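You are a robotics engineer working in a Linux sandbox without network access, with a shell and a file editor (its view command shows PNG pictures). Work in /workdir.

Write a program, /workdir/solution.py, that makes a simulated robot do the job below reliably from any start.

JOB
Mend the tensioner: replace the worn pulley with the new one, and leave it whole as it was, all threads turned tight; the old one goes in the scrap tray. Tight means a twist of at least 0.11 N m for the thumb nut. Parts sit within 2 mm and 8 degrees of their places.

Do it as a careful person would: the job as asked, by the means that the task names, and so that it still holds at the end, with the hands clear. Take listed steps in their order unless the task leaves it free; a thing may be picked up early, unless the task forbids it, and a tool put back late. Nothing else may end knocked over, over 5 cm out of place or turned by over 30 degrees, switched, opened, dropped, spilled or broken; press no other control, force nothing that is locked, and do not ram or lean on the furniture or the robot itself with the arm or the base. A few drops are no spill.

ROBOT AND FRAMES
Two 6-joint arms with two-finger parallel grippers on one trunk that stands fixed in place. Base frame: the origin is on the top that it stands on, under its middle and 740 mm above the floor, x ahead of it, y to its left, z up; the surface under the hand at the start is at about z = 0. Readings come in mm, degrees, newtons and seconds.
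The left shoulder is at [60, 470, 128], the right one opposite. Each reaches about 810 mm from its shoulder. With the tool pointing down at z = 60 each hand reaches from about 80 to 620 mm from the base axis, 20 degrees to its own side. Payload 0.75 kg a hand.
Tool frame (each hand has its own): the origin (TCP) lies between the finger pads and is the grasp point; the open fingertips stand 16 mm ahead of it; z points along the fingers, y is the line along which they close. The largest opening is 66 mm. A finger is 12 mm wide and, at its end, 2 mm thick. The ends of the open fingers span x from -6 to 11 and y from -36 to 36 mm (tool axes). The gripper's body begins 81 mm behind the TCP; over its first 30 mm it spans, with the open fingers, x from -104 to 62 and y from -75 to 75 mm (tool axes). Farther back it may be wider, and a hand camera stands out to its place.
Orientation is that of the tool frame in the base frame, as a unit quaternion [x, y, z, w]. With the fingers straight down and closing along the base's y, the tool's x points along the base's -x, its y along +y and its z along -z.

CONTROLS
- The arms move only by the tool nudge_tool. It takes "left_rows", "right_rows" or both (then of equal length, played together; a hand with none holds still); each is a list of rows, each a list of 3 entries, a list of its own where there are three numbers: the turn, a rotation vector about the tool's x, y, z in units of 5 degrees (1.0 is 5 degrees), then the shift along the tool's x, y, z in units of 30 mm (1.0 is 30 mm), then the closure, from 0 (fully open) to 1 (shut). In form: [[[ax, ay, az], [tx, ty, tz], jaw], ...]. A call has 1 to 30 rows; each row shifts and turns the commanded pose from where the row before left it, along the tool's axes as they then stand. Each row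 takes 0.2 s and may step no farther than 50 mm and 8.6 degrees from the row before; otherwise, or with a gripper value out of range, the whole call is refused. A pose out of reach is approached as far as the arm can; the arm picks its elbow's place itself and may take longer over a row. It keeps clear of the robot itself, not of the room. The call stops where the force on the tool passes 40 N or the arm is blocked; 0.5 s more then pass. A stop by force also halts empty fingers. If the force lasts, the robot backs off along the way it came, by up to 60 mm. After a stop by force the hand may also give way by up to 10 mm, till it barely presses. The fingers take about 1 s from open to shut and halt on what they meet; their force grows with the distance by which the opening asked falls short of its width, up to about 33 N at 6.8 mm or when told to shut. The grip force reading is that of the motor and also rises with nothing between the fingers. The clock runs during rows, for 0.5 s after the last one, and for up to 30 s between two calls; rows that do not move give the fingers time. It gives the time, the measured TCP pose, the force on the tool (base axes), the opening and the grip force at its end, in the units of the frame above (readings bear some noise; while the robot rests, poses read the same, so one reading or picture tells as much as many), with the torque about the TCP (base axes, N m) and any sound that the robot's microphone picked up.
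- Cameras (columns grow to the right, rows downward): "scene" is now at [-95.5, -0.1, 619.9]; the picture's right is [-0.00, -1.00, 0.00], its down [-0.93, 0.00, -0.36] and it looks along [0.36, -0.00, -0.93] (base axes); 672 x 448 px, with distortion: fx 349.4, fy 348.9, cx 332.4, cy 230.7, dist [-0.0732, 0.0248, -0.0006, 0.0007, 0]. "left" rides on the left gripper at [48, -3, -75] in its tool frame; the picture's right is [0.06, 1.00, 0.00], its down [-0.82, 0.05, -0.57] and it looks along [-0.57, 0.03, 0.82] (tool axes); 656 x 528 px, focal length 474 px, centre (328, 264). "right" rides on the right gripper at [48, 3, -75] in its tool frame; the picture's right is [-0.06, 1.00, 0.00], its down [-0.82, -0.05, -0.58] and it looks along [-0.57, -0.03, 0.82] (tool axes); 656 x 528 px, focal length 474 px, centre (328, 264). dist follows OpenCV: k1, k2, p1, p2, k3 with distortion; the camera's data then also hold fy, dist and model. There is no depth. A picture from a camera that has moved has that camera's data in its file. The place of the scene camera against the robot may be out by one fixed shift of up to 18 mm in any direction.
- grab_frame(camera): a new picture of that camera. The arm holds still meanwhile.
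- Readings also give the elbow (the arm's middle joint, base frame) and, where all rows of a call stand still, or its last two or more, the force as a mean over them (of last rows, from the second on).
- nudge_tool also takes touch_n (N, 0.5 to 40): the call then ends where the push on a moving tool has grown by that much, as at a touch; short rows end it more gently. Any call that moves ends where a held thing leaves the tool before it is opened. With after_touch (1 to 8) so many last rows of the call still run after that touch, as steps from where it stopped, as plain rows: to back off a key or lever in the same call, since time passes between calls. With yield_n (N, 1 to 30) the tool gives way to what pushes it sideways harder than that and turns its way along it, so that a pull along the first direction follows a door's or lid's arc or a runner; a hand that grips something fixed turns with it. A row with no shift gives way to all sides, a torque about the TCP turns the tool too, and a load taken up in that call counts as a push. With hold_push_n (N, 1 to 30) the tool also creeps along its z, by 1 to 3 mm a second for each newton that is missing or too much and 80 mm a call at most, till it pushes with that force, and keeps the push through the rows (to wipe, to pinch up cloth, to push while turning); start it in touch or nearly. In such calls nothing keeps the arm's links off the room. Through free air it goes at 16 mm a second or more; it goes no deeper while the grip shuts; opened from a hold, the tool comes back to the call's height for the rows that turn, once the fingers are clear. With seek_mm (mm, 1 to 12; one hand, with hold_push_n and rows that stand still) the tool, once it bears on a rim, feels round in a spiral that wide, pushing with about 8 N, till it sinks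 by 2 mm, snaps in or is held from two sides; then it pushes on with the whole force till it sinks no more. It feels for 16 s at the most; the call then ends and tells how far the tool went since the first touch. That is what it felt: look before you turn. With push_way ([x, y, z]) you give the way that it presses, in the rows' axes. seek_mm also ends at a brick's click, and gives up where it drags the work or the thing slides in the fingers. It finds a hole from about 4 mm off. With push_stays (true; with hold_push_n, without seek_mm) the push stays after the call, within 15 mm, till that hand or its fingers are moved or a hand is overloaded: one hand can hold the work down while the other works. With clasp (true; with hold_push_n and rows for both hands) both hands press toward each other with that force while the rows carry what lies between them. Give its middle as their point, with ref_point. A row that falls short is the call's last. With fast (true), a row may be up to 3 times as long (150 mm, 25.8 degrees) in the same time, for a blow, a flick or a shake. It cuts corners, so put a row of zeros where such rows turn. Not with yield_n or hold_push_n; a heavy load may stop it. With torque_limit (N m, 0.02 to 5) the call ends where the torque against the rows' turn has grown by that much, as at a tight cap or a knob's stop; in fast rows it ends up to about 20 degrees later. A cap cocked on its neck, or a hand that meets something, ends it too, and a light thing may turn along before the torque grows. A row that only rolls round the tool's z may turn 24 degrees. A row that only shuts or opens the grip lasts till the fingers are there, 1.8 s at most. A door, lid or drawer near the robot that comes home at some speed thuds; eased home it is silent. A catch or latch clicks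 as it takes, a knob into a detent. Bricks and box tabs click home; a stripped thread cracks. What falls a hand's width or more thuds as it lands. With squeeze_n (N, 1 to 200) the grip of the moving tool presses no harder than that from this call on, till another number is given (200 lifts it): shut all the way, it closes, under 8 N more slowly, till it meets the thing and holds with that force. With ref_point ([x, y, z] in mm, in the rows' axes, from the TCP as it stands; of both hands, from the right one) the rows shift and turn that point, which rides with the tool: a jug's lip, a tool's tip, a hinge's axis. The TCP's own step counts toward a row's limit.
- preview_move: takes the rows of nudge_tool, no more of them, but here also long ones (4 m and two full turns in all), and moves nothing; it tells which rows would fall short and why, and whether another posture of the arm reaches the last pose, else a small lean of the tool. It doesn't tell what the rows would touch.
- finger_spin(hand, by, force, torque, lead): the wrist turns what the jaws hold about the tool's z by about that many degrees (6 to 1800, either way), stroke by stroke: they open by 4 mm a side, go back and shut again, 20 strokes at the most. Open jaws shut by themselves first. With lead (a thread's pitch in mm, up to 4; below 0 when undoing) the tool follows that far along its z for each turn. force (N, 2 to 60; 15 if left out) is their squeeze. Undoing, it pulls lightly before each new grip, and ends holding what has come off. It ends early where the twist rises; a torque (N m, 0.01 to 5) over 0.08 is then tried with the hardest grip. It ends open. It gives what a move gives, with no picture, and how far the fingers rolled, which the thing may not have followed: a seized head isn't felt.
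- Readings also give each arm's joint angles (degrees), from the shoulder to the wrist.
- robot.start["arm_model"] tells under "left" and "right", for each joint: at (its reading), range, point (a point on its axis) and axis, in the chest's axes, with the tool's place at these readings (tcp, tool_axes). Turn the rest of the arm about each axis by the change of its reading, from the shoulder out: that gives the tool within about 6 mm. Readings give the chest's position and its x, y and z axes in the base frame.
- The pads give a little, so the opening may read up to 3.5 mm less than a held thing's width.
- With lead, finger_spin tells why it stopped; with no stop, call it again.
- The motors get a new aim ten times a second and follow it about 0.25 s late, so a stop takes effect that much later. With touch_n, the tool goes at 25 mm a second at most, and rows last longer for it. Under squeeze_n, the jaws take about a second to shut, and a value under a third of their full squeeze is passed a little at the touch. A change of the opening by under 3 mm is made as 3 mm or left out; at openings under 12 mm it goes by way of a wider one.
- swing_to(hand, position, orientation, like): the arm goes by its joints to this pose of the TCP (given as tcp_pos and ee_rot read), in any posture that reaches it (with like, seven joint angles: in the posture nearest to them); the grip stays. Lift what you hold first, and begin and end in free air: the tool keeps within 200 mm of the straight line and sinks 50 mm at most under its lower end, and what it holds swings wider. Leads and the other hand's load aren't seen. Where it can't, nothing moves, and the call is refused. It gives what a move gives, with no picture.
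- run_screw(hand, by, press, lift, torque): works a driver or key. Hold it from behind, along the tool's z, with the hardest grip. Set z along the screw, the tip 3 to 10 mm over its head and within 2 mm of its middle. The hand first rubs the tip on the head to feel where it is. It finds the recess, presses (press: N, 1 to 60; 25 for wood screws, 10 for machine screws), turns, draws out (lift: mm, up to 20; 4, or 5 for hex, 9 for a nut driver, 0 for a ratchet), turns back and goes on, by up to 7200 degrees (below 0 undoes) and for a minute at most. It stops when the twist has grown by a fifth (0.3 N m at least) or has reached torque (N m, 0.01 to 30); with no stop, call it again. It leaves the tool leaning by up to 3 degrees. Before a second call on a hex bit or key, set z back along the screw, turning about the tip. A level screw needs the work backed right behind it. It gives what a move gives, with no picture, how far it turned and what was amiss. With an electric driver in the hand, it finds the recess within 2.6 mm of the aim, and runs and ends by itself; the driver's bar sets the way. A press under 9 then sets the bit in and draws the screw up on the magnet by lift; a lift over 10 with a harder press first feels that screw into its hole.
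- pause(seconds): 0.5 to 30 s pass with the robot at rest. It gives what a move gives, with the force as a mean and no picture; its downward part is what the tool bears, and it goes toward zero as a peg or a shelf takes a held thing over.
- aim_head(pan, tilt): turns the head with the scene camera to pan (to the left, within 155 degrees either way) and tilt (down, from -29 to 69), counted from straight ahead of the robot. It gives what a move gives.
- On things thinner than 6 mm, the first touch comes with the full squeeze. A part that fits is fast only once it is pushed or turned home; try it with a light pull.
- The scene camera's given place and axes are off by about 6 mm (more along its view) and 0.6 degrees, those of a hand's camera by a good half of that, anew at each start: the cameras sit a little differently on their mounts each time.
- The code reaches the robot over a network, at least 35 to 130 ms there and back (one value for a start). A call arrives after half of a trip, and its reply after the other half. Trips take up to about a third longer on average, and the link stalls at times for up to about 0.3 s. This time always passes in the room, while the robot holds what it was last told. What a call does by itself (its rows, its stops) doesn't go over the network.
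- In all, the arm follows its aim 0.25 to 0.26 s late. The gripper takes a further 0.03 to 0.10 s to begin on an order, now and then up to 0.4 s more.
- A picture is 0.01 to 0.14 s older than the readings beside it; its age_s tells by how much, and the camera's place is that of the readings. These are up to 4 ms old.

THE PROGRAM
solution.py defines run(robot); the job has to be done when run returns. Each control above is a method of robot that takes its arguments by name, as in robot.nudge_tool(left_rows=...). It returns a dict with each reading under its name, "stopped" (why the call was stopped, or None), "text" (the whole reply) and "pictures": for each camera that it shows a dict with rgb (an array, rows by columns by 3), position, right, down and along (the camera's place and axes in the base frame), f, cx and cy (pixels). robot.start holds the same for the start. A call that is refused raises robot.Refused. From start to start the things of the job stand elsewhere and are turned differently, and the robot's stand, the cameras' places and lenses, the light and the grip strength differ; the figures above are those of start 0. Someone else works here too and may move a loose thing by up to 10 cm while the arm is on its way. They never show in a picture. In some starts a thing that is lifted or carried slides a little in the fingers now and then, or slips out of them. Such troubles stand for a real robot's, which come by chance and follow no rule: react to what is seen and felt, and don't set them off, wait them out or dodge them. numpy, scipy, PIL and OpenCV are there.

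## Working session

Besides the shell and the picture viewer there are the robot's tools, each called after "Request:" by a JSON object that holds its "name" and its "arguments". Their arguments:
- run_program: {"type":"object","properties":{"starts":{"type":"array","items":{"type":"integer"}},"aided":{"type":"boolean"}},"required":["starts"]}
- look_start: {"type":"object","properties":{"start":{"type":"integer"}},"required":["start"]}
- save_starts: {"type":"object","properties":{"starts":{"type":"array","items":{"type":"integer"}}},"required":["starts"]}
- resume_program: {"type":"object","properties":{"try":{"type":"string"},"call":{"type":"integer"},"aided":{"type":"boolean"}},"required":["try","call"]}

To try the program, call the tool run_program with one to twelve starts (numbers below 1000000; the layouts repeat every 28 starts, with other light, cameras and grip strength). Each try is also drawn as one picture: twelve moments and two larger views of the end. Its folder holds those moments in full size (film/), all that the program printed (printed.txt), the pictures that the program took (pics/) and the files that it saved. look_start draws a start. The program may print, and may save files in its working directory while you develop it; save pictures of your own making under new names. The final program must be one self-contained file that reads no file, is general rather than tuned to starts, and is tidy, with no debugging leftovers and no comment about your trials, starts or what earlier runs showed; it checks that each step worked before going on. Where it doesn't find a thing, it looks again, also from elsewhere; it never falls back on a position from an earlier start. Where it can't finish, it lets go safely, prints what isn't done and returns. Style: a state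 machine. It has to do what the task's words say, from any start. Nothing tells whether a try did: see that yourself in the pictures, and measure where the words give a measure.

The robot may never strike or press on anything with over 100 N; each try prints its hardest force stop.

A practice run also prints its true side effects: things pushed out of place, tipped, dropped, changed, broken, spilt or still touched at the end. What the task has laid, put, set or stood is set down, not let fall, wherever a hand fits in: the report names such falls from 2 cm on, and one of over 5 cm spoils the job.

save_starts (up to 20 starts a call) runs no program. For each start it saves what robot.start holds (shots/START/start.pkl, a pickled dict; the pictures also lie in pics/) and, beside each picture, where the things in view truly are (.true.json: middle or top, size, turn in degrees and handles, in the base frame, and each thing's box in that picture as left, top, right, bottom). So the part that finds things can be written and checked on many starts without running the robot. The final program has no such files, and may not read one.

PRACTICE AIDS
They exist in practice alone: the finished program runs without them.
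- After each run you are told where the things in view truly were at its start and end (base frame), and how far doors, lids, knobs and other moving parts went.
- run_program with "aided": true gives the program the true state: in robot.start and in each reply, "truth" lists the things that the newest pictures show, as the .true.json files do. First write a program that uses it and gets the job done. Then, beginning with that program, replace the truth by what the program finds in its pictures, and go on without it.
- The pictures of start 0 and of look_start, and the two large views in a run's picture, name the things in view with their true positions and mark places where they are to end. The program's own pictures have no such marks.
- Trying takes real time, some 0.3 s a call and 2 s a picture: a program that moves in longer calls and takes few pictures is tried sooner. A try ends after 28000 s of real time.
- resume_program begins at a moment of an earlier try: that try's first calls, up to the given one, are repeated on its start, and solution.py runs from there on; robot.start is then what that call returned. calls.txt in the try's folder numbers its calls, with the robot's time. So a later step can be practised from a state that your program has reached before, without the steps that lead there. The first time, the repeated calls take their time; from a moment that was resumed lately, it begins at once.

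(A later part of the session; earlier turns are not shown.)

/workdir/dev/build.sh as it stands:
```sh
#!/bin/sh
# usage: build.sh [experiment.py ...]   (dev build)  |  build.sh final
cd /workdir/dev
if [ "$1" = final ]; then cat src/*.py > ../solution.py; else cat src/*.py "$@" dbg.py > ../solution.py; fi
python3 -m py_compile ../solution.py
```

```bash
cd /workdir/dev; ./build.sh; tail -5 ../solution.py; cat dbg.py | head -80
```

```text
    DBG['start']=dict(robot.start,pictures={k:{a:b for a,b in v.items() if a!='rgb'} for k,v in robot.start.get('pictures',{}).items()})
    try: resumed(robot) if 'RESUME' in globals() else _run(robot)
    except Exception as e: traceback.print_exc(file=LOGF);print('CRASH',repr(e))
    flush();pickle.dump(dict(log=DBG['log'],views=VIEWS,snap=SNAP,start=DBG['start'],scene=DBG.get('scene')),open('dbg.pkl','wb'))
    print('END')

# ---- debug hooks (dev builds only)
import pickle,time,traceback
np.set_printoptions(precision=2,suppress=True,linewidth=200)
DBG=dict(n=0,log=[],t=0,truth=None,pics=0)
LOGF=open('log.txt','w');_print=print
def P(*a): _print(f"[{DBG['t']:.0f}s c{DBG['n']} p{DBG['pics']}]",*a,file=LOGF,flush=True)
def print(*a,**k): P('!!',*a);_print(f"[{DBG['t']:.0f}s c{DBG['n']}]",*a)
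_call=Arm.call
def call(self,control,**k):
    q0=self.joints.copy()
    x=_call(self,control,**k);DBG['n']+=1;DBG['t']=x.get('t',DBG['t'])
    if x.get('truth'): DBG['truth']=x['truth']
    if control=='grab_frame': DBG['pics']+=1
    DBG['log'].append(dict(c=control,side=self.side,k={a:b for a,b in k.items() if 'rows' not in a},q0=q0,q=self.joints.copy(),aim=None if self.aim is None else self.aim.copy(),x={a:b for a,b in x.items() if a not in('pictures','text')},frame=self.frame.copy(),n=DBG['n']))
    extra={a:b for a,b in x.items() if not a.startswith(('left','right','chest','head','taken','stops so')) and a not in('t','text','pictures','truth','every row is in reach') and b is not None}
    if control=='preview_move' and 'fall short' in x['text']: P('  preview',x['text'][:170].replace('\n',' '))
    if extra and control!='preview_move': P(control,self.side,{a:b for a,b in k.items() if 'rows' not in a},{a:b for a,b in extra.items() if not a.startswith('stopped in')},'F',self.force,'open',self.opening)
    return x
Arm.call=call
VIEWS=[]
_view=Arm.view
def view(self,*a,**k):
    flush();v=_view(self,*a,**k);v.meta=dict(i=DBG['pics'],side=self.side,opening=self.opening,q=self.joints.copy(),prior=self.frame.copy(),truth=DBG['truth'],n=DBG['n']);v.seen={};DBG['view']=v;return v
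Arm.view=view
_support=View.support
def support(self,body,others=()):
    r=_support(self,body,others)
    if hasattr(self,'seen'):
        i,u,n,t=self.find_edges(body,others,3);p=self.project(apply(body.frame,body.shape.points[i]))
        self.seen[body.name]=dict(rel=inverse(self.frame)@body.frame,sup=r,pts=p,ok=(abs(((p-u)*n).sum(1))<1.3)&(t>.2))
    return r
View.support=support
def flush():
    v=DBG.pop('view',None)
    if v is not None: VIEWS.append(dict(v.meta,mount=v.mount,frame=v.frame,seen=v.seen))
def sup(v): return ' '.join(f"{k[:6]}:{s['sup'][0]:.2f}/{s['sup'][1]}" for k,s in v.seen.items() if s['sup'][1])
_trim=Arm.trim
def trim(self,tw,tol):
    P('  trim',tw);return _trim(self,tw,tol)
Arm.trim=trim
def hook(cls,name,after=None,before=None):
    f=getattr(cls,name)
    def g(self,*a,**k):
        b=before(self,*a,**k) if before else None
        try: r=f(self,*a,**k)
        except Trouble as e:
            if after and 'view' in DBG: P('  FAIL',name,e,sup(DBG['view']))
            raise
        except Exception as e:
            if cls is Job: traceback.print_exc(file=LOGF);print('CRASH',repr(e))
            raise
        if after: after(self,r,b,*a,**k)
        return r
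    setattr(cls,name,g)
hook(Workbench,'sight',lambda s,v,b,arm,*a,**k:P('  sight',twist_between(b,inverse(s.base.frame)@arm.frame),sup(v),*(('held',twist_between(s.seat(arm.held,0),arm.held.frame),'grip',arm.grip[:3,3],round(tilt(arm.grip),1),'F',arm.force) if arm.held else ())),lambda s,arm,*a,**k:inverse(s.base.frame)@arm.frame)
hook(Workbench,'view_from',lambda s,v,b,arm:arm.held and v.support(arm.held))
hook(Workbench,'gauge',lambda s,r,b,v,p,*a:P('  gauge',p.name,r,f'rise {p.rise:.2f} yaw {p.yaw:.1f}',np.array(v.seen[p.name]['sup'])))
hook(Workbench,'locate',lambda s,r,b,v,p,*a,**k:P('  locate',p.name,p.place,twist_between(b,p.frame),sup(v)),lambda s,v,p,*a,**k:p.frame)
hook(Workbench,'detect',lambda s,r,b,v,w,p,spot:P('  detect',p.name,spot,r,p.place,round(tilt(p.frame)),np.array(v.support(p))))
hook(Arm,'set_jaws',lambda s,r,b,*a:P('  jaws',a,s.opening,s.force))
hook(Arm,'touch_down',lambda s,r,b,*a:P('  touch',r,f'{b:.1f}->{s.frame[2,3]:.1f}',s.force),lambda s,*a:s.frame[2,3])
hook(Arm,'spin',lambda s,r,b,*a,**k:s.jaw==1 and P('  spin',a,k,r,f'rolled {b-s.roll(s.frame):.1f} tq {s.torque:.2f} open {s.opening}',s.force),lambda s,*a,**k:s.roll(s.frame))
SNAP={}
def snapshot(j):
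    bodies=[j.base,j.board,j.tray,*j.parts];ix=lambda b:None if b is None else bodies.index(b)
    return pickle.dumps(dict(b=[{k:v for k,v in vars(b).items() if k!='shape'} for b in bodies],a=[dict({k:v for k,v in vars(a).items() if k not in('robot','chain','calibration','slack','held')},held=ix(a.held),cal=(a.calibration.state,a.calibration.covariance),sl=a.slack.drift,ch=vars(a.chain)) for a in j.arms],arm=j.arms.index(j.arm),part=ix(j.part),missing=ix(j.missing)))
def enter(name):
    def f(j):
        P('STATE',name,j.part and j.part.name,j.arm.side) if name!='choose' else None
        SNAP[DBG['n']]=(name,snapshot(j))
    return f
for st in State:
    if st is not State.DONE: hook(Job,st.name.lower(),None,enter(st.name.lower()))
_run=run
def resumed(robot):
    import base64,zlib
    R=pickle.loads(zlib.decompress(base64.b64decode(RESUME)));S=pickle.loads(R['snap']);now=robot.start
    class Fake:
        start=R['start'];Refused=robot.Refused
```

Request:
{"name": "run_program", "arguments": {"starts": [71,72,73,74,75,76,77,78,79,80,81,95]}}

```text
start 71: the program ran to its end; ended at 1139 s after 879 calls; force stops 0; side effects: none; picture: runs/029_start71/film.png
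truly, at the start (base frame, mm): tensioner arm middle [158.0, -5.0, 33.0], turned -137.0 degrees; pulley middle [137.0, 217.0, 21.0], turned -120.0 degrees; pulley middle [133.0, -28.0, 45.0], turned -137.0 degrees; cage side plate middle [158.0, -5.0, 55.0], turned -137.0 degrees; thumb nut middle [183.0, 18.0, 64.0], turned -137.0 degrees; thumb nut middle [133.0, -28.0, 64.0], turned -137.0 degrees; worn pulley middle [183.0, 18.0, 45.0], turned -137.0 degrees; scrap tray top [115.0, -227.0, 4.0], turned -65.0 degrees; tensioner leaflet middle [380.0, -13.0, 133.0], turned -92.0 degrees; orange t-shirt middle [303.0, -550.0, 30.0], its own corners (two of the hem, then the upper outer ends) [[226.0, -529.0, 2.0], [292.0, -579.0, 5.0], [291.0, -636.0, 1.0], [248.0, -461.0, 1.0]], the middle of its top edge [402.0, -575.0, 9.0], 18% lying open; scrap tray middle [115.0, -227.0, 13.0], turned -65.0 degrees; spare part board middle [137.0, 217.0, 12.0], turned -120.0 degrees
truly, at the end (base frame, mm): tensioner arm middle [158.0, -4.0, 33.0], turned -137.0 degrees; pulley middle [182.0, 19.0, 45.0], turned -138.0 degrees; pulley middle [133.0, -27.0, 45.0], turned -137.0 degrees; cage side plate middle [157.0, -4.0, 55.0], turned -138.0 degrees; thumb nut middle [183.0, 19.0, 64.0], turned -115.0 degrees; thumb nut middle [133.0, -27.0, 64.0], turned 168.0 degrees; worn pulley middle [113.0, -226.0, 8.0], turned -169.0 degrees; scrap tray top [112.0, -224.0, 4.0], turned -65.0 degrees; orange t-shirt middle [303.0, -550.0, 30.0], its own corners (two of the hem, then the upper outer ends) [[226.0, -529.0, 2.0], [292.0, -579.0, 5.0], [291.0, -636.0, 1.0], [248.0, -461.0, 1.0]], the middle of its top edge [402.0, -575.0, 9.0], 18% lying open; spare part board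 middle [137.0, 217.0, 12.0], turned -120.0 degrees; scrap tray middle [112.0, -224.0, 13.0], turned -65.0 degrees; tensioner leaflet middle [380.0, -13.0, 133.0], turned -92.0 degrees
[562s c426] PICK_UP: the first thumb nut is not in sight
[862s c658] The first thumb nut is tight at 0.36 N m.
[1123s c873] The second thumb nut is tight at 0.33 N m.
[1139s c879] The tensioner is mended.
[1139s c879] END

start 72: the program ran to its end; ended at 1022 s after 752 calls; force stops 0; side effects: none; picture: runs/029_start72/film.png
truly, at the start (base frame, mm): tensioner arm middle [188.0, 30.0, 33.0], turned -72.0 degrees; pulley middle [138.0, 273.0, 21.0], turned -104.0 degrees; pulley middle [198.0, -3.0, 45.0], turned -72.0 degrees; cage side plate middle [188.0, 30.0, 55.0], turned -72.0 degrees; thumb nut middle [177.0, 62.0, 64.0], turned -72.0 degrees; thumb nut middle [198.0, -3.0, 64.0], turned -72.0 degrees; worn pulley middle [177.0, 62.0, 45.0], turned -72.0 degrees; scrap tray top [156.0, -242.0, 4.0], turned -89.0 degrees; tensioner leaflet middle [390.0, 3.0, 133.0], turned -84.0 degrees; spare part board middle [138.0, 273.0, 12.0], turned -104.0 degrees; scrap tray middle [156.0, -242.0, 13.0], turned -89.0 degrees
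truly, at the end (base frame, mm): tensioner arm middle [188.0, 30.0, 33.0], turned -72.0 degrees; pulley middle [177.0, 63.0, 45.0], turned -132.0 degrees; pulley middle [198.0, -2.0, 45.0], turned -72.0 degrees; cage side plate middle [188.0, 31.0, 55.0], turned -72.0 degrees; thumb nut middle [177.0, 63.0, 64.0], turned -147.0 degrees; thumb nut middle [198.0, -2.0, 64.0], turned -138.0 degrees; worn pulley middle [157.0, -239.0, 8.0], turned -90.0 degrees; scrap tray top [155.0, -237.0, 4.0], turned -89.0 degrees; orange t-shirt middle [304.0, -550.0, 30.0], its own corners (two of the hem, then the upper outer ends) [[226.0, -529.0, 2.0], [292.0, -579.0, 5.0], [291.0, -636.0, 1.0], [248.0, -461.0, 1.0]], the middle of its top edge [402.0, -575.0, 9.0], 18% lying open; spare part board middle [137.0, 273.0, 12.0], turned -104.0 degrees; scrap tray middle [155.0, -237.0, 13.0], turned -89.0 degrees
[806s c596] The first thumb nut is tight at 0.35 N m.
[1007s c746] The second thumb nut is tight at 0.23 N m.
[1022s c752] The tensioner is mended.
[1022s c752] END

start 73: the program ran to its end; ended at 1052 s after 784 calls; force stops 0; side effects: none; picture: runs/029_start73/film.png
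truly, at the start (base frame, mm): tensioner arm middle [186.0, 70.0, 33.0], turned -91.0 degrees; pulley middle [92.0, 264.0, 21.0], turned -98.0 degrees; pulley middle [186.0, 36.0, 45.0], turned -91.0 degrees; cage side plate middle [186.0, 70.0, 55.0], turned -91.0 degrees; thumb nut middle [187.0, 104.0, 64.0], turned -91.0 degrees; thumb nut middle [186.0, 36.0, 64.0], turned -91.0 degrees; worn pulley middle [187.0, 104.0, 45.0], turned -91.0 degrees; scrap tray top [152.0, -133.0, 4.0], turned -69.0 degrees; tensioner leaflet middle [386.0, -13.0, 133.0], turned -89.0 degrees; scrap tray middle [152.0, -133.0, 13.0], turned -69.0 degrees; spare part board middle [92.0, 264.0, 12.0], turned -98.0 degrees
truly, at the end (base frame, mm): tensioner arm middle [186.0, 70.0, 33.0], turned -91.0 degrees; pulley middle [186.0, 104.0, 45.0], turned -91.0 degrees; pulley middle [185.0, 36.0, 45.0], turned -91.0 degrees; cage side plate middle [186.0, 71.0, 55.0], turned -91.0 degrees; thumb nut middle [187.0, 104.0, 64.0], turned -128.0 degrees; thumb nut middle [185.0, 36.0, 64.0], turned -149.0 degrees; worn pulley middle [152.0, -133.0, 8.0], turned -144.0 degrees; scrap tray top [152.0, -133.0, 4.0], turned -69.0 degrees; orange t-shirt middle [303.0, -550.0, 30.0], its own corners (two of the hem, then the upper outer ends) [[226.0, -529.0, 2.0], [292.0, -579.0, 5.0], [291.0, -636.0, 1.0], [248.0, -461.0, 1.0]], the middle of its top edge [402.0, -575.0, 9.0], 18% lying open; spare part board middle [92.0, 264.0, 12.0], turned -98.0 degrees; scrap tray middle [152.0, -133.0, 13.0], turned -69.0 degrees
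[799s c602] The first thumb nut is tight at 0.25 N m.
[1017s c767] The second thumb nut is tight at 0.24 N m.
[1052s c784] The tensioner is mended.
[1052s c784] END

start 74: the program ran to its end; ended at 1083 s after 762 calls; force stops 0; side effects: none; picture: runs/029_start74/film.png
truly, at the start (base frame, mm): tensioner arm middle [168.0, 61.0, 33.0], turned -106.0 degrees; pulley middle [158.0, 243.0, 21.0], turned -98.0 degrees; pulley middle [158.0, 28.0, 45.0], turned -106.0 degrees; cage side plate middle [168.0, 61.0, 55.0], turned -106.0 degrees; thumb nut middle [177.0, 93.0, 64.0], turned -106.0 degrees; thumb nut middle [158.0, 28.0, 64.0], turned -106.0 degrees; worn pulley middle [177.0, 93.0, 45.0], turned -106.0 degrees; scrap tray top [107.0, -148.0, 4.0], turned -91.0 degrees; tensioner leaflet middle [357.0, -37.0, 133.0], turned -93.0 degrees; spare part board middle [158.0, 243.0, 12.0], turned -98.0 degrees; scrap tray middle [107.0, -148.0, 13.0], turned -91.0 degrees
truly, at the end (base frame, mm): tensioner arm middle [168.0, 61.0, 33.0], turned -106.0 degrees; pulley middle [177.0, 93.0, 45.0], turned -106.0 degrees; pulley middle [158.0, 28.0, 45.0], turned -106.0 degrees; cage side plate middle [168.0, 61.0, 55.0], turned -106.0 degrees; thumb nut middle [177.0, 93.0, 64.0], turned -167.0 degrees; thumb nut middle [158.0, 28.0, 64.0], turned -175.0 degrees; worn pulley middle [105.0, -147.0, 8.0], turned -154.0 degrees; scrap tray top [106.0, -144.0, 4.0], turned -91.0 degrees; orange t-shirt middle [304.0, -550.0, 30.0], its own corners (two of the hem, then the upper outer ends) [[226.0, -529.0, 2.0], [292.0, -579.0, 5.0], [291.0, -636.0, 1.0], [248.0, -461.0, 1.0]], the middle of its top edge [402.0, -575.0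, 9.0], 18% lying open; spare part board middle [158.0, 244.0, 12.0], turned -98.0 degrees; scrap tray middle [106.0, -144.0, 13.0], turned -91.0 degrees; tensioner leaflet middle [357.0, -37.0, 133.0], turned -93.0 degrees
[488s c320] PICK_UP: the bearing cover is not in sight
[820s c575] The first thumb nut is tight at 0.24 N m.
[1066s c756] The second thumb nut is tight at 0.28 N m.
[1083s c762] The tensioner is mended.
[1083s c762] END

start 75: the program ran to its end; ended at 1008 s after 773 calls; force stops 0; side effects: none; picture: runs/029_start75/film.png
truly, at the start (base frame, mm): tensioner arm middle [164.0, 37.0, 33.0], turned -114.0 degrees; pulley middle [158.0, 242.0, 21.0], turned -96.0 degrees; pulley middle [151.0, 6.0, 45.0], turned -114.0 degrees; cage side plate middle [164.0, 37.0, 55.0], turned -114.0 degrees; thumb nut middle [178.0, 68.0, 64.0], turned -114.0 degrees; thumb nut middle [151.0, 6.0, 64.0], turned -114.0 degrees; worn pulley middle [178.0, 68.0, 45.0], turned -114.0 degrees; scrap tray top [106.0, -210.0, 4.0], turned -75.0 degrees; tensioner leaflet middle [372.0, 20.0, 133.0], turned -96.0 degrees; spare part board middle [158.0, 242.0, 12.0], turned -96.0 degrees; scrap tray middle [106.0, -210.0, 13.0], turned -75.0 degrees
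truly, at the end (base frame, mm): tensioner arm middle [164.0, 37.0, 33.0], turned -114.0 degrees; pulley middle [178.0, 68.0, 45.0], turned -114.0 degrees; pulley middle [150.0, 6.0, 45.0], turned -114.0 degrees; cage side plate middle [164.0, 37.0, 55.0], turned -114.0 degrees; thumb nut middle [178.0, 69.0, 64.0], turned -162.0 degrees; thumb nut middle [150.0, 6.0, 64.0], turned 170.0 degrees; worn pulley middle [106.0, -208.0, 8.0], turned -149.0 degrees; scrap tray top [105.0, -206.0, 4.0], turned -75.0 degrees; orange t-shirt middle [304.0, -550.0, 30.0], its own corners (two of the hem, then the upper outer ends) [[226.0, -529.0, 2.0], [292.0, -579.0, 5.0], [291.0, -636.0, 1.0], [248.0, -461.0, 1.0]], the middle of its top edge [402.0, -575.0, 9.0], 18% lying open; spare part board middle [158.0, 242.0, 12.0], turned -96.0 degrees; scrap tray middle [105.0, -206.0, 13.0], turned -75.0 degrees; tensioner leaflet middle [372.0, 20.0, 133.0], turned -96.0 degrees
[788s c606] The first thumb nut is tight at 0.22 N m.
[992s c767] The second thumb nut is tight at 0.26 N m.
[1008s c773] The tensioner is mended.
[1008s c773] END

start 76: the program ran to its end; ended at 1070 s after 805 calls; force stops 0; side effects: none; picture: runs/029_start76/film.png
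truly, at the start (base frame, mm): tensioner arm middle [141.0, 48.0, 33.0], turned -67.0 degrees; pulley middle [67.0, 225.0, 21.0], turned -93.0 degrees; pulley middle [154.0, 17.0, 45.0], turned -67.0 degrees; cage side plate middle [141.0, 48.0, 55.0], turned -67.0 degrees; thumb nut middle [128.0, 79.0, 64.0], turned -67.0 degrees; thumb nut middle [154.0, 17.0, 64.0], turned -67.0 degrees; worn pulley middle [128.0, 79.0, 45.0], turned -67.0 degrees; scrap tray top [150.0, -161.0, 4.0], turned -78.0 degrees; tensioner leaflet middle [390.0, -35.0, 133.0], turned -102.0 degrees; scrap tray middle [150.0, -161.0, 13.0], turned -78.0 degrees; spare part board middle [67.0, 225.0, 12.0], turned -93.0 degrees
truly, at the end (base frame, mm): tensioner arm middle [141.0, 48.0, 33.0], turned -67.0 degrees; pulley middle [128.0, 80.0, 45.0], turned -67.0 degrees; pulley middle [154.0, 17.0, 45.0], turned -68.0 degrees; cage side plate middle [141.0, 48.0, 55.0], turned -68.0 degrees; thumb nut middle [128.0, 80.0, 64.0], turned -150.0 degrees; thumb nut middle [154.0, 17.0, 64.0], turned -136.0 degrees; worn pulley middle [148.0, -158.0, 8.0], turned -122.0 degrees; scrap tray top [147.0, -157.0, 4.0], turned -78.0 degrees; orange t-shirt middle [304.0, -550.0, 30.0], its own corners (two of the hem, then the upper outer ends) [[226.0, -529.0, 2.0], [292.0, -579.0, 5.0], [291.0, -636.0, 1.0], [248.0, -461.0, 1.0]], the middle of its top edge [402.0, -575.0, 9.0], 18% lying open; spare part board middle [67.0, 225.0, 12.0], turned -93.0 degrees; scrap tray middle [147.0, -157.0, 13.0], turned -78.0 degrees; tensioner leaflet middle [390.0, -35.0, 133.0], turned -102.0 degrees
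[761s c566] The first thumb nut is tight at 0.35 N m.
[1054s c799] The second thumb nut is tight at 0.26 N m.
[1070s c805] The tensioner is mended.
[1070s c805] END

start 77: the program ran to its end; ended at 1029 s after 762 calls; force stops 0; side effects: none; picture: runs/029_start77/film.png
truly, at the start (base frame, mm): tensioner arm middle [158.0, -62.0, 33.0], turned -102.0 degrees; pulley middle [128.0, 216.0, 21.0], turned -71.0 degrees; pulley middle [151.0, -96.0, 45.0], turned -102.0 degrees; cage side plate middle [158.0, -62.0, 55.0], turned -102.0 degrees; thumb nut middle [165.0, -29.0, 64.0], turned -102.0 degrees; thumb nut middle [151.0, -96.0, 64.0], turned -102.0 degrees; worn pulley middle [165.0, -29.0, 45.0], turned -102.0 degrees; scrap tray top [71.0, -259.0, 4.0], turned -128.0 degrees; orange t-shirt middle [304.0, -600.0, 30.0], its own corners (two of the hem, then the upper outer ends) [[226.0, -579.0, 2.0], [292.0, -629.0, 5.0], [291.0, -686.0, 1.0], [248.0, -511.0, 1.0]], the middle of its top edge [402.0, -625.0, 9.0], 18% lying open; scrap tray middle [71.0, -259.0, 13.0], turned -128.0 degrees
truly, at the end (base frame, mm): tensioner arm middle [158.0, -62.0, 33.0], turned -102.0 degrees; pulley middle [164.0, -29.0, 45.0], turned -101.0 degrees; pulley middle [151.0, -96.0, 45.0], turned -102.0 degrees; bearing cover middle [164.0, -29.0, 51.0], turned -125.0 degrees; bearing cover middle [151.0, -96.0, 51.0], turned -102.0 degrees; cage side plate middle [158.0, -63.0, 55.0], turned -102.0 degrees; thumb nut middle [165.0, -29.0, 64.0], turned -177.0 degrees; thumb nut middle [151.0, -96.0, 64.0], turned -172.0 degrees; worn pulley middle [68.0, -264.0, 8.0], turned -51.0 degrees; scrap tray top [67.0, -262.0,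 4.0], turned -127.0 degrees; orange t-shirt middle [304.0, -600.0, 30.0], its own corners (two of the hem, then the upper outer ends) [[226.0, -579.0, 2.0], [292.0, -629.0, 5.0], [291.0, -686.0, 1.0], [248.0, -511.0, 1.0]], the middle of its top edge [402.0, -625.0, 9.0], 18% lying open; spare part board middle [129.0, 216.0, 12.0], turned -71.0 degrees; scrap tray middle [67.0, -262.0, 13.0], turned -127.0 degrees; tensioner leaflet middle [378.0, -34.0, 133.0], turned -100.0 degrees
[756s c555] The first thumb nut is tight at 0.24 N m.
[1014s c756] The second thumb nut is tight at 0.23 N m.
[1028s c762] The tensioner is mended.
[1028s c762] END

start 78: the program ran to its end; ended at 1042 s after 759 calls; force stops 0; side effects: none; picture: runs/029_start78/film.png
truly, at the start (base frame, mm): tensioner arm middle [209.0, 91.0, 33.0], turned -93.0 degrees; pulley middle [148.0, 290.0, 21.0], turned -120.0 degrees; pulley middle [207.0, 57.0, 45.0], turned -93.0 degrees; cage side plate middle [209.0, 91.0, 55.0], turned -93.0 degrees; thumb nut middle [210.0, 125.0, 64.0], turned -93.0 degrees; thumb nut middle [207.0, 57.0, 64.0], turned -93.0 degrees; worn pulley middle [210.0, 125.0, 45.0], turned -93.0 degrees; scrap tray top [143.0, -139.0, 4.0], turned -85.0 degrees; tensioner leaflet middle [397.0, 82.0, 133.0], turned -84.0 degrees; scrap tray middle [143.0, -139.0, 13.0], turned -85.0 degrees; spare part board middle [148.0, 290.0, 12.0], turned -120.0 degrees
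truly, at the end (base frame, mm): tensioner arm middle [208.0, 91.0, 33.0], turned -93.0 degrees; pulley middle [210.0, 125.0, 45.0], turned -152.0 degrees; pulley middle [207.0, 57.0, 45.0], turned -93.0 degrees; cage side plate middle [208.0, 92.0, 55.0], turned -93.0 degrees; thumb nut middle [210.0, 125.0, 64.0], turned -156.0 degrees; thumb nut middle [207.0, 57.0, 64.0], turned -140.0 degrees; worn pulley middle [142.0, -139.0, 8.0], turned -160.0 degrees; scrap tray top [143.0, -139.0, 4.0], turned -85.0 degrees; orange t-shirt middle [304.0, -450.0, 30.0], its own corners (two of the hem, then the upper outer ends) [[226.0, -429.0, 2.0], [292.0, -479.0, 5.0], [291.0, -536.0, 1.0], [248.0, -361.0, 1.0]], the middle of its top edge [402.0, -475.0, 9.0], 18% lying open; spare part board middle [148.0, 290.0, 12.0], turned -120.0 degrees; scrap tray middle [143.0, -139.0, 13.0], turned -85.0 degrees; tensioner leaflet middle [397.0, 82.0, 133.0], turned -84.0 degrees
[804s c585] The first thumb nut is tight at 0.23 N m.
[1026s c753] The second thumb nut is tight at 0.24 N m.
[1042s c759] The tensioner is mended.
[1042s c759] END

start 79: the program ran to its end; ended at 954 s after 724 calls; force stops 0; side effects: none; picture: runs/029_start79/film.png
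truly, at the start (base frame, mm): tensioner arm middle [148.0, 55.0, 33.0], turned -94.0 degrees; pulley middle [134.0, 236.0, 21.0], turned -58.0 degrees; pulley middle [146.0, 21.0, 45.0], turned -94.0 degrees; cage side plate middle [148.0, 55.0, 55.0], turned -94.0 degrees; thumb nut middle [151.0, 89.0, 64.0], turned -94.0 degrees; thumb nut middle [146.0, 21.0, 64.0], turned -94.0 degrees; worn pulley middle [151.0, 89.0, 45.0], turned -94.0 degrees; scrap tray top [123.0, -180.0, 4.0], turned -93.0 degrees; tensioner leaflet middle [398.0, -18.0, 133.0], turned -99.0 degrees; spare part board middle [134.0, 236.0, 12.0], turned -58.0 degrees; scrap tray middle [123.0, -180.0, 13.0], turned -93.0 degrees
truly, at the end (base frame, mm): tensioner arm middle [148.0, 57.0, 33.0], turned -93.0 degrees; pulley middle [150.0, 91.0, 45.0], turned -93.0 degrees; pulley middle [146.0, 23.0, 45.0], turned -93.0 degrees; cage side plate middle [148.0, 58.0, 55.0], turned -93.0 degrees; thumb nut middle [150.0, 91.0, 64.0], turned -148.0 degrees; thumb nut middle [146.0, 23.0, 64.0], turned -122.0 degrees; worn pulley middle [123.0, -179.0, 8.0], turned 163.0 degrees; scrap tray top [122.0, -177.0, 4.0], turned -93.0 degrees; orange t-shirt middle [304.0, -550.0, 30.0], its own corners (two of the hem, then the upper outer ends) [[226.0, -529.0, 2.0], [292.0, -579.0, 5.0], [291.0, -636.0, 1.0], [248.0, -461.0, 1.0]], the middle of its top edge [402.0, -575.0, 9.0], 18% lying open; spare part board middle [135.0, 236.0, 12.0], turned -58.0 degrees; scrap tray middle [122.0, -177.0, 13.0], turned -93.0 degrees; tensioner leaflet middle [398.0, -18.0, 133.0], turned -99.0 degrees
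[262s c160] TAKE_OFF: the first thumb nut does not come off
[717s c540] The first thumb nut is tight at 0.23 N m.
[938s c718] The second thumb nut is tight at 0.24 N m.
[954s c724] The tensioner is mended.
[954s c724] END

start 80: the program ran to its end; ended at 1016 s after 738 calls; force stops 0; side effects: none; picture: runs/029_start80/film.png
truly, at the start (base frame, mm): tensioner arm middle [181.0, 37.0, 33.0], turned -111.0 degrees; pulley middle [63.0, 219.0, 21.0], turned -107.0 degrees; pulley middle [169.0, 5.0, 45.0], turned -111.0 degrees; cage side plate middle [181.0, 37.0, 55.0], turned -111.0 degrees; thumb nut middle [193.0, 69.0, 64.0], turned -111.0 degrees; thumb nut middle [169.0, 5.0, 64.0], turned -111.0 degrees; worn pulley middle [193.0, 69.0, 45.0], turned -111.0 degrees; scrap tray top [137.0, -194.0, 4.0], turned -54.0 degrees; tensioner leaflet middle [387.0, 3.0, 133.0], turned -87.0 degrees; scrap tray middle [137.0, -194.0, 13.0], turned -54.0 degrees; spare part board middle [63.0, 219.0, 12.0], turned -107.0 degrees; orange t-shirt middle [304.0, -500.0, 30.0], its own corners (two of the hem, then the upper outer ends) [[226.0, -479.0, 2.0], [292.0, -529.0, 5.0], [291.0, -586.0, 1.0], [248.0, -411.0, 1.0]], the middle of its top edge [402.0, -525.0, 9.0], 18% lying open
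truly, at the end (base frame, mm): tensioner arm middle [181.0, 37.0, 33.0], turned -111.0 degrees; pulley middle [194.0, 69.0, 45.0], turned -111.0 degrees; pulley middle [169.0, 5.0, 45.0], turned -111.0 degrees; cage side plate middle [181.0, 37.0, 55.0], turned -111.0 degrees; thumb nut middle [193.0, 69.0, 64.0], turned -178.0 degrees; thumb nut middle [169.0, 5.0, 64.0], turned 175.0 degrees; worn pulley middle [134.0, -194.0, 8.0], turned -129.0 degrees; scrap tray top [134.0, -192.0, 4.0], turned -54.0 degrees; orange t-shirt middle [304.0, -500.0, 30.0], its own corners (two of the hem, then the upper outer ends) [[226.0, -479.0, 2.0], [292.0, -529.0, 5.0], [291.0, -586.0, 1.0], [248.0, -411.0, 1.0]], the middle of its top edge [402.0, -525.0, 9.0], 18% lying open; scrap tray middle [134.0, -192.0, 13.0], turned -54.0 degrees; spare part board middle [63.0, 219.0, 12.0], turned -107.0 degrees; tensioner leaflet middle [387.0, 3.0, 133.0], turned -87.0 degrees
[801s c586] The first thumb nut is tight at 0.32 N m.
[1000s c732] The second thumb nut is tight at 0.22 N m.
[1016s c738] The tensioner is mended.
[1016s c738] END

start 81: the program ran to its end; ended at 1133 s after 832 calls; force stops 0; side effects: none; picture: runs/029_start81/film.png
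truly, at the start (base frame, mm): tensioner arm middle [147.0, -79.0, 33.0], turned -50.0 degrees; pulley middle [63.0, 133.0, 21.0], turned -65.0 degrees; pulley middle [169.0, -106.0, 45.0], turned -50.0 degrees; cage side plate middle [147.0, -79.0, 55.0], turned -50.0 degrees; thumb nut middle [125.0, -53.0, 64.0], turned -50.0 degrees; thumb nut middle [169.0, -106.0, 64.0], turned -50.0 degrees; worn pulley middle [125.0, -53.0, 45.0], turned -50.0 degrees; scrap tray top [157.0, -283.0, 4.0], turned -71.0 degrees; scrap tray middle [157.0, -283.0, 13.0], turned -71.0 degrees; orange t-shirt middle [304.0, -600.0, 30.0], its own corners (two of the hem, then the upper outer ends) [[226.0, -579.0, 2.0], [292.0, -629.0, 5.0], [291.0, -686.0, 1.0], [248.0, -511.0, 1.0]], the middle of its top edge [402.0, -625.0, 9.0], 18% lying open; tensioner leaflet middle [381.0, -8.0, 133.0], turned -95.0 degrees
truly, at the end (base frame, mm): tensioner arm middle [147.0, -80.0, 33.0], turned -51.0 degrees; pulley middle [125.0, -53.0, 45.0], turned -24.0 degrees; pulley middle [168.0, -106.0, 45.0], turned -51.0 degrees; bearing cover middle [125.0, -54.0, 51.0], turned -12.0 degrees; bearing cover middle [168.0, -106.0, 51.0], turned -51.0 degrees; cage side plate middle [147.0, -80.0, 55.0], turned -51.0 degrees; thumb nut middle [125.0, -54.0, 64.0], turned -114.0 degrees; thumb nut middle [168.0, -106.0, 64.0], turned -110.0 degrees; worn pulley middle [155.0, -283.0, 8.0], turned -55.0 degrees; scrap tray top [155.0, -279.0, 4.0], turned -71.0 degrees; orange t-shirt middle [304.0, -600.0, 30.0], its own corners (two of the hem, then the upper outer ends) [[226.0, -579.0, 2.0], [292.0, -629.0, 5.0], [291.0, -686.0, 1.0], [248.0, -511.0, 1.0]], the middle of its top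 edge [402.0, -625.0, 9.0], 18% lying open; scrap tray middle [155.0, -279.0, 13.0], turned -71.0 degrees; spare part board middle [63.0, 133.0, 12.0], turned -65.0 degrees
[539s c380] MOUNT: the bearing cover stands 1.8 mm too high
[901s c666] The first thumb nut is tight at 0.32 N m.
[1118s c826] The second thumb nut is tight at 0.31 N m.
[1133s c832] The tensioner is mended.
[1133s c832] END

start 95: the simulator could not run this start; take another
```

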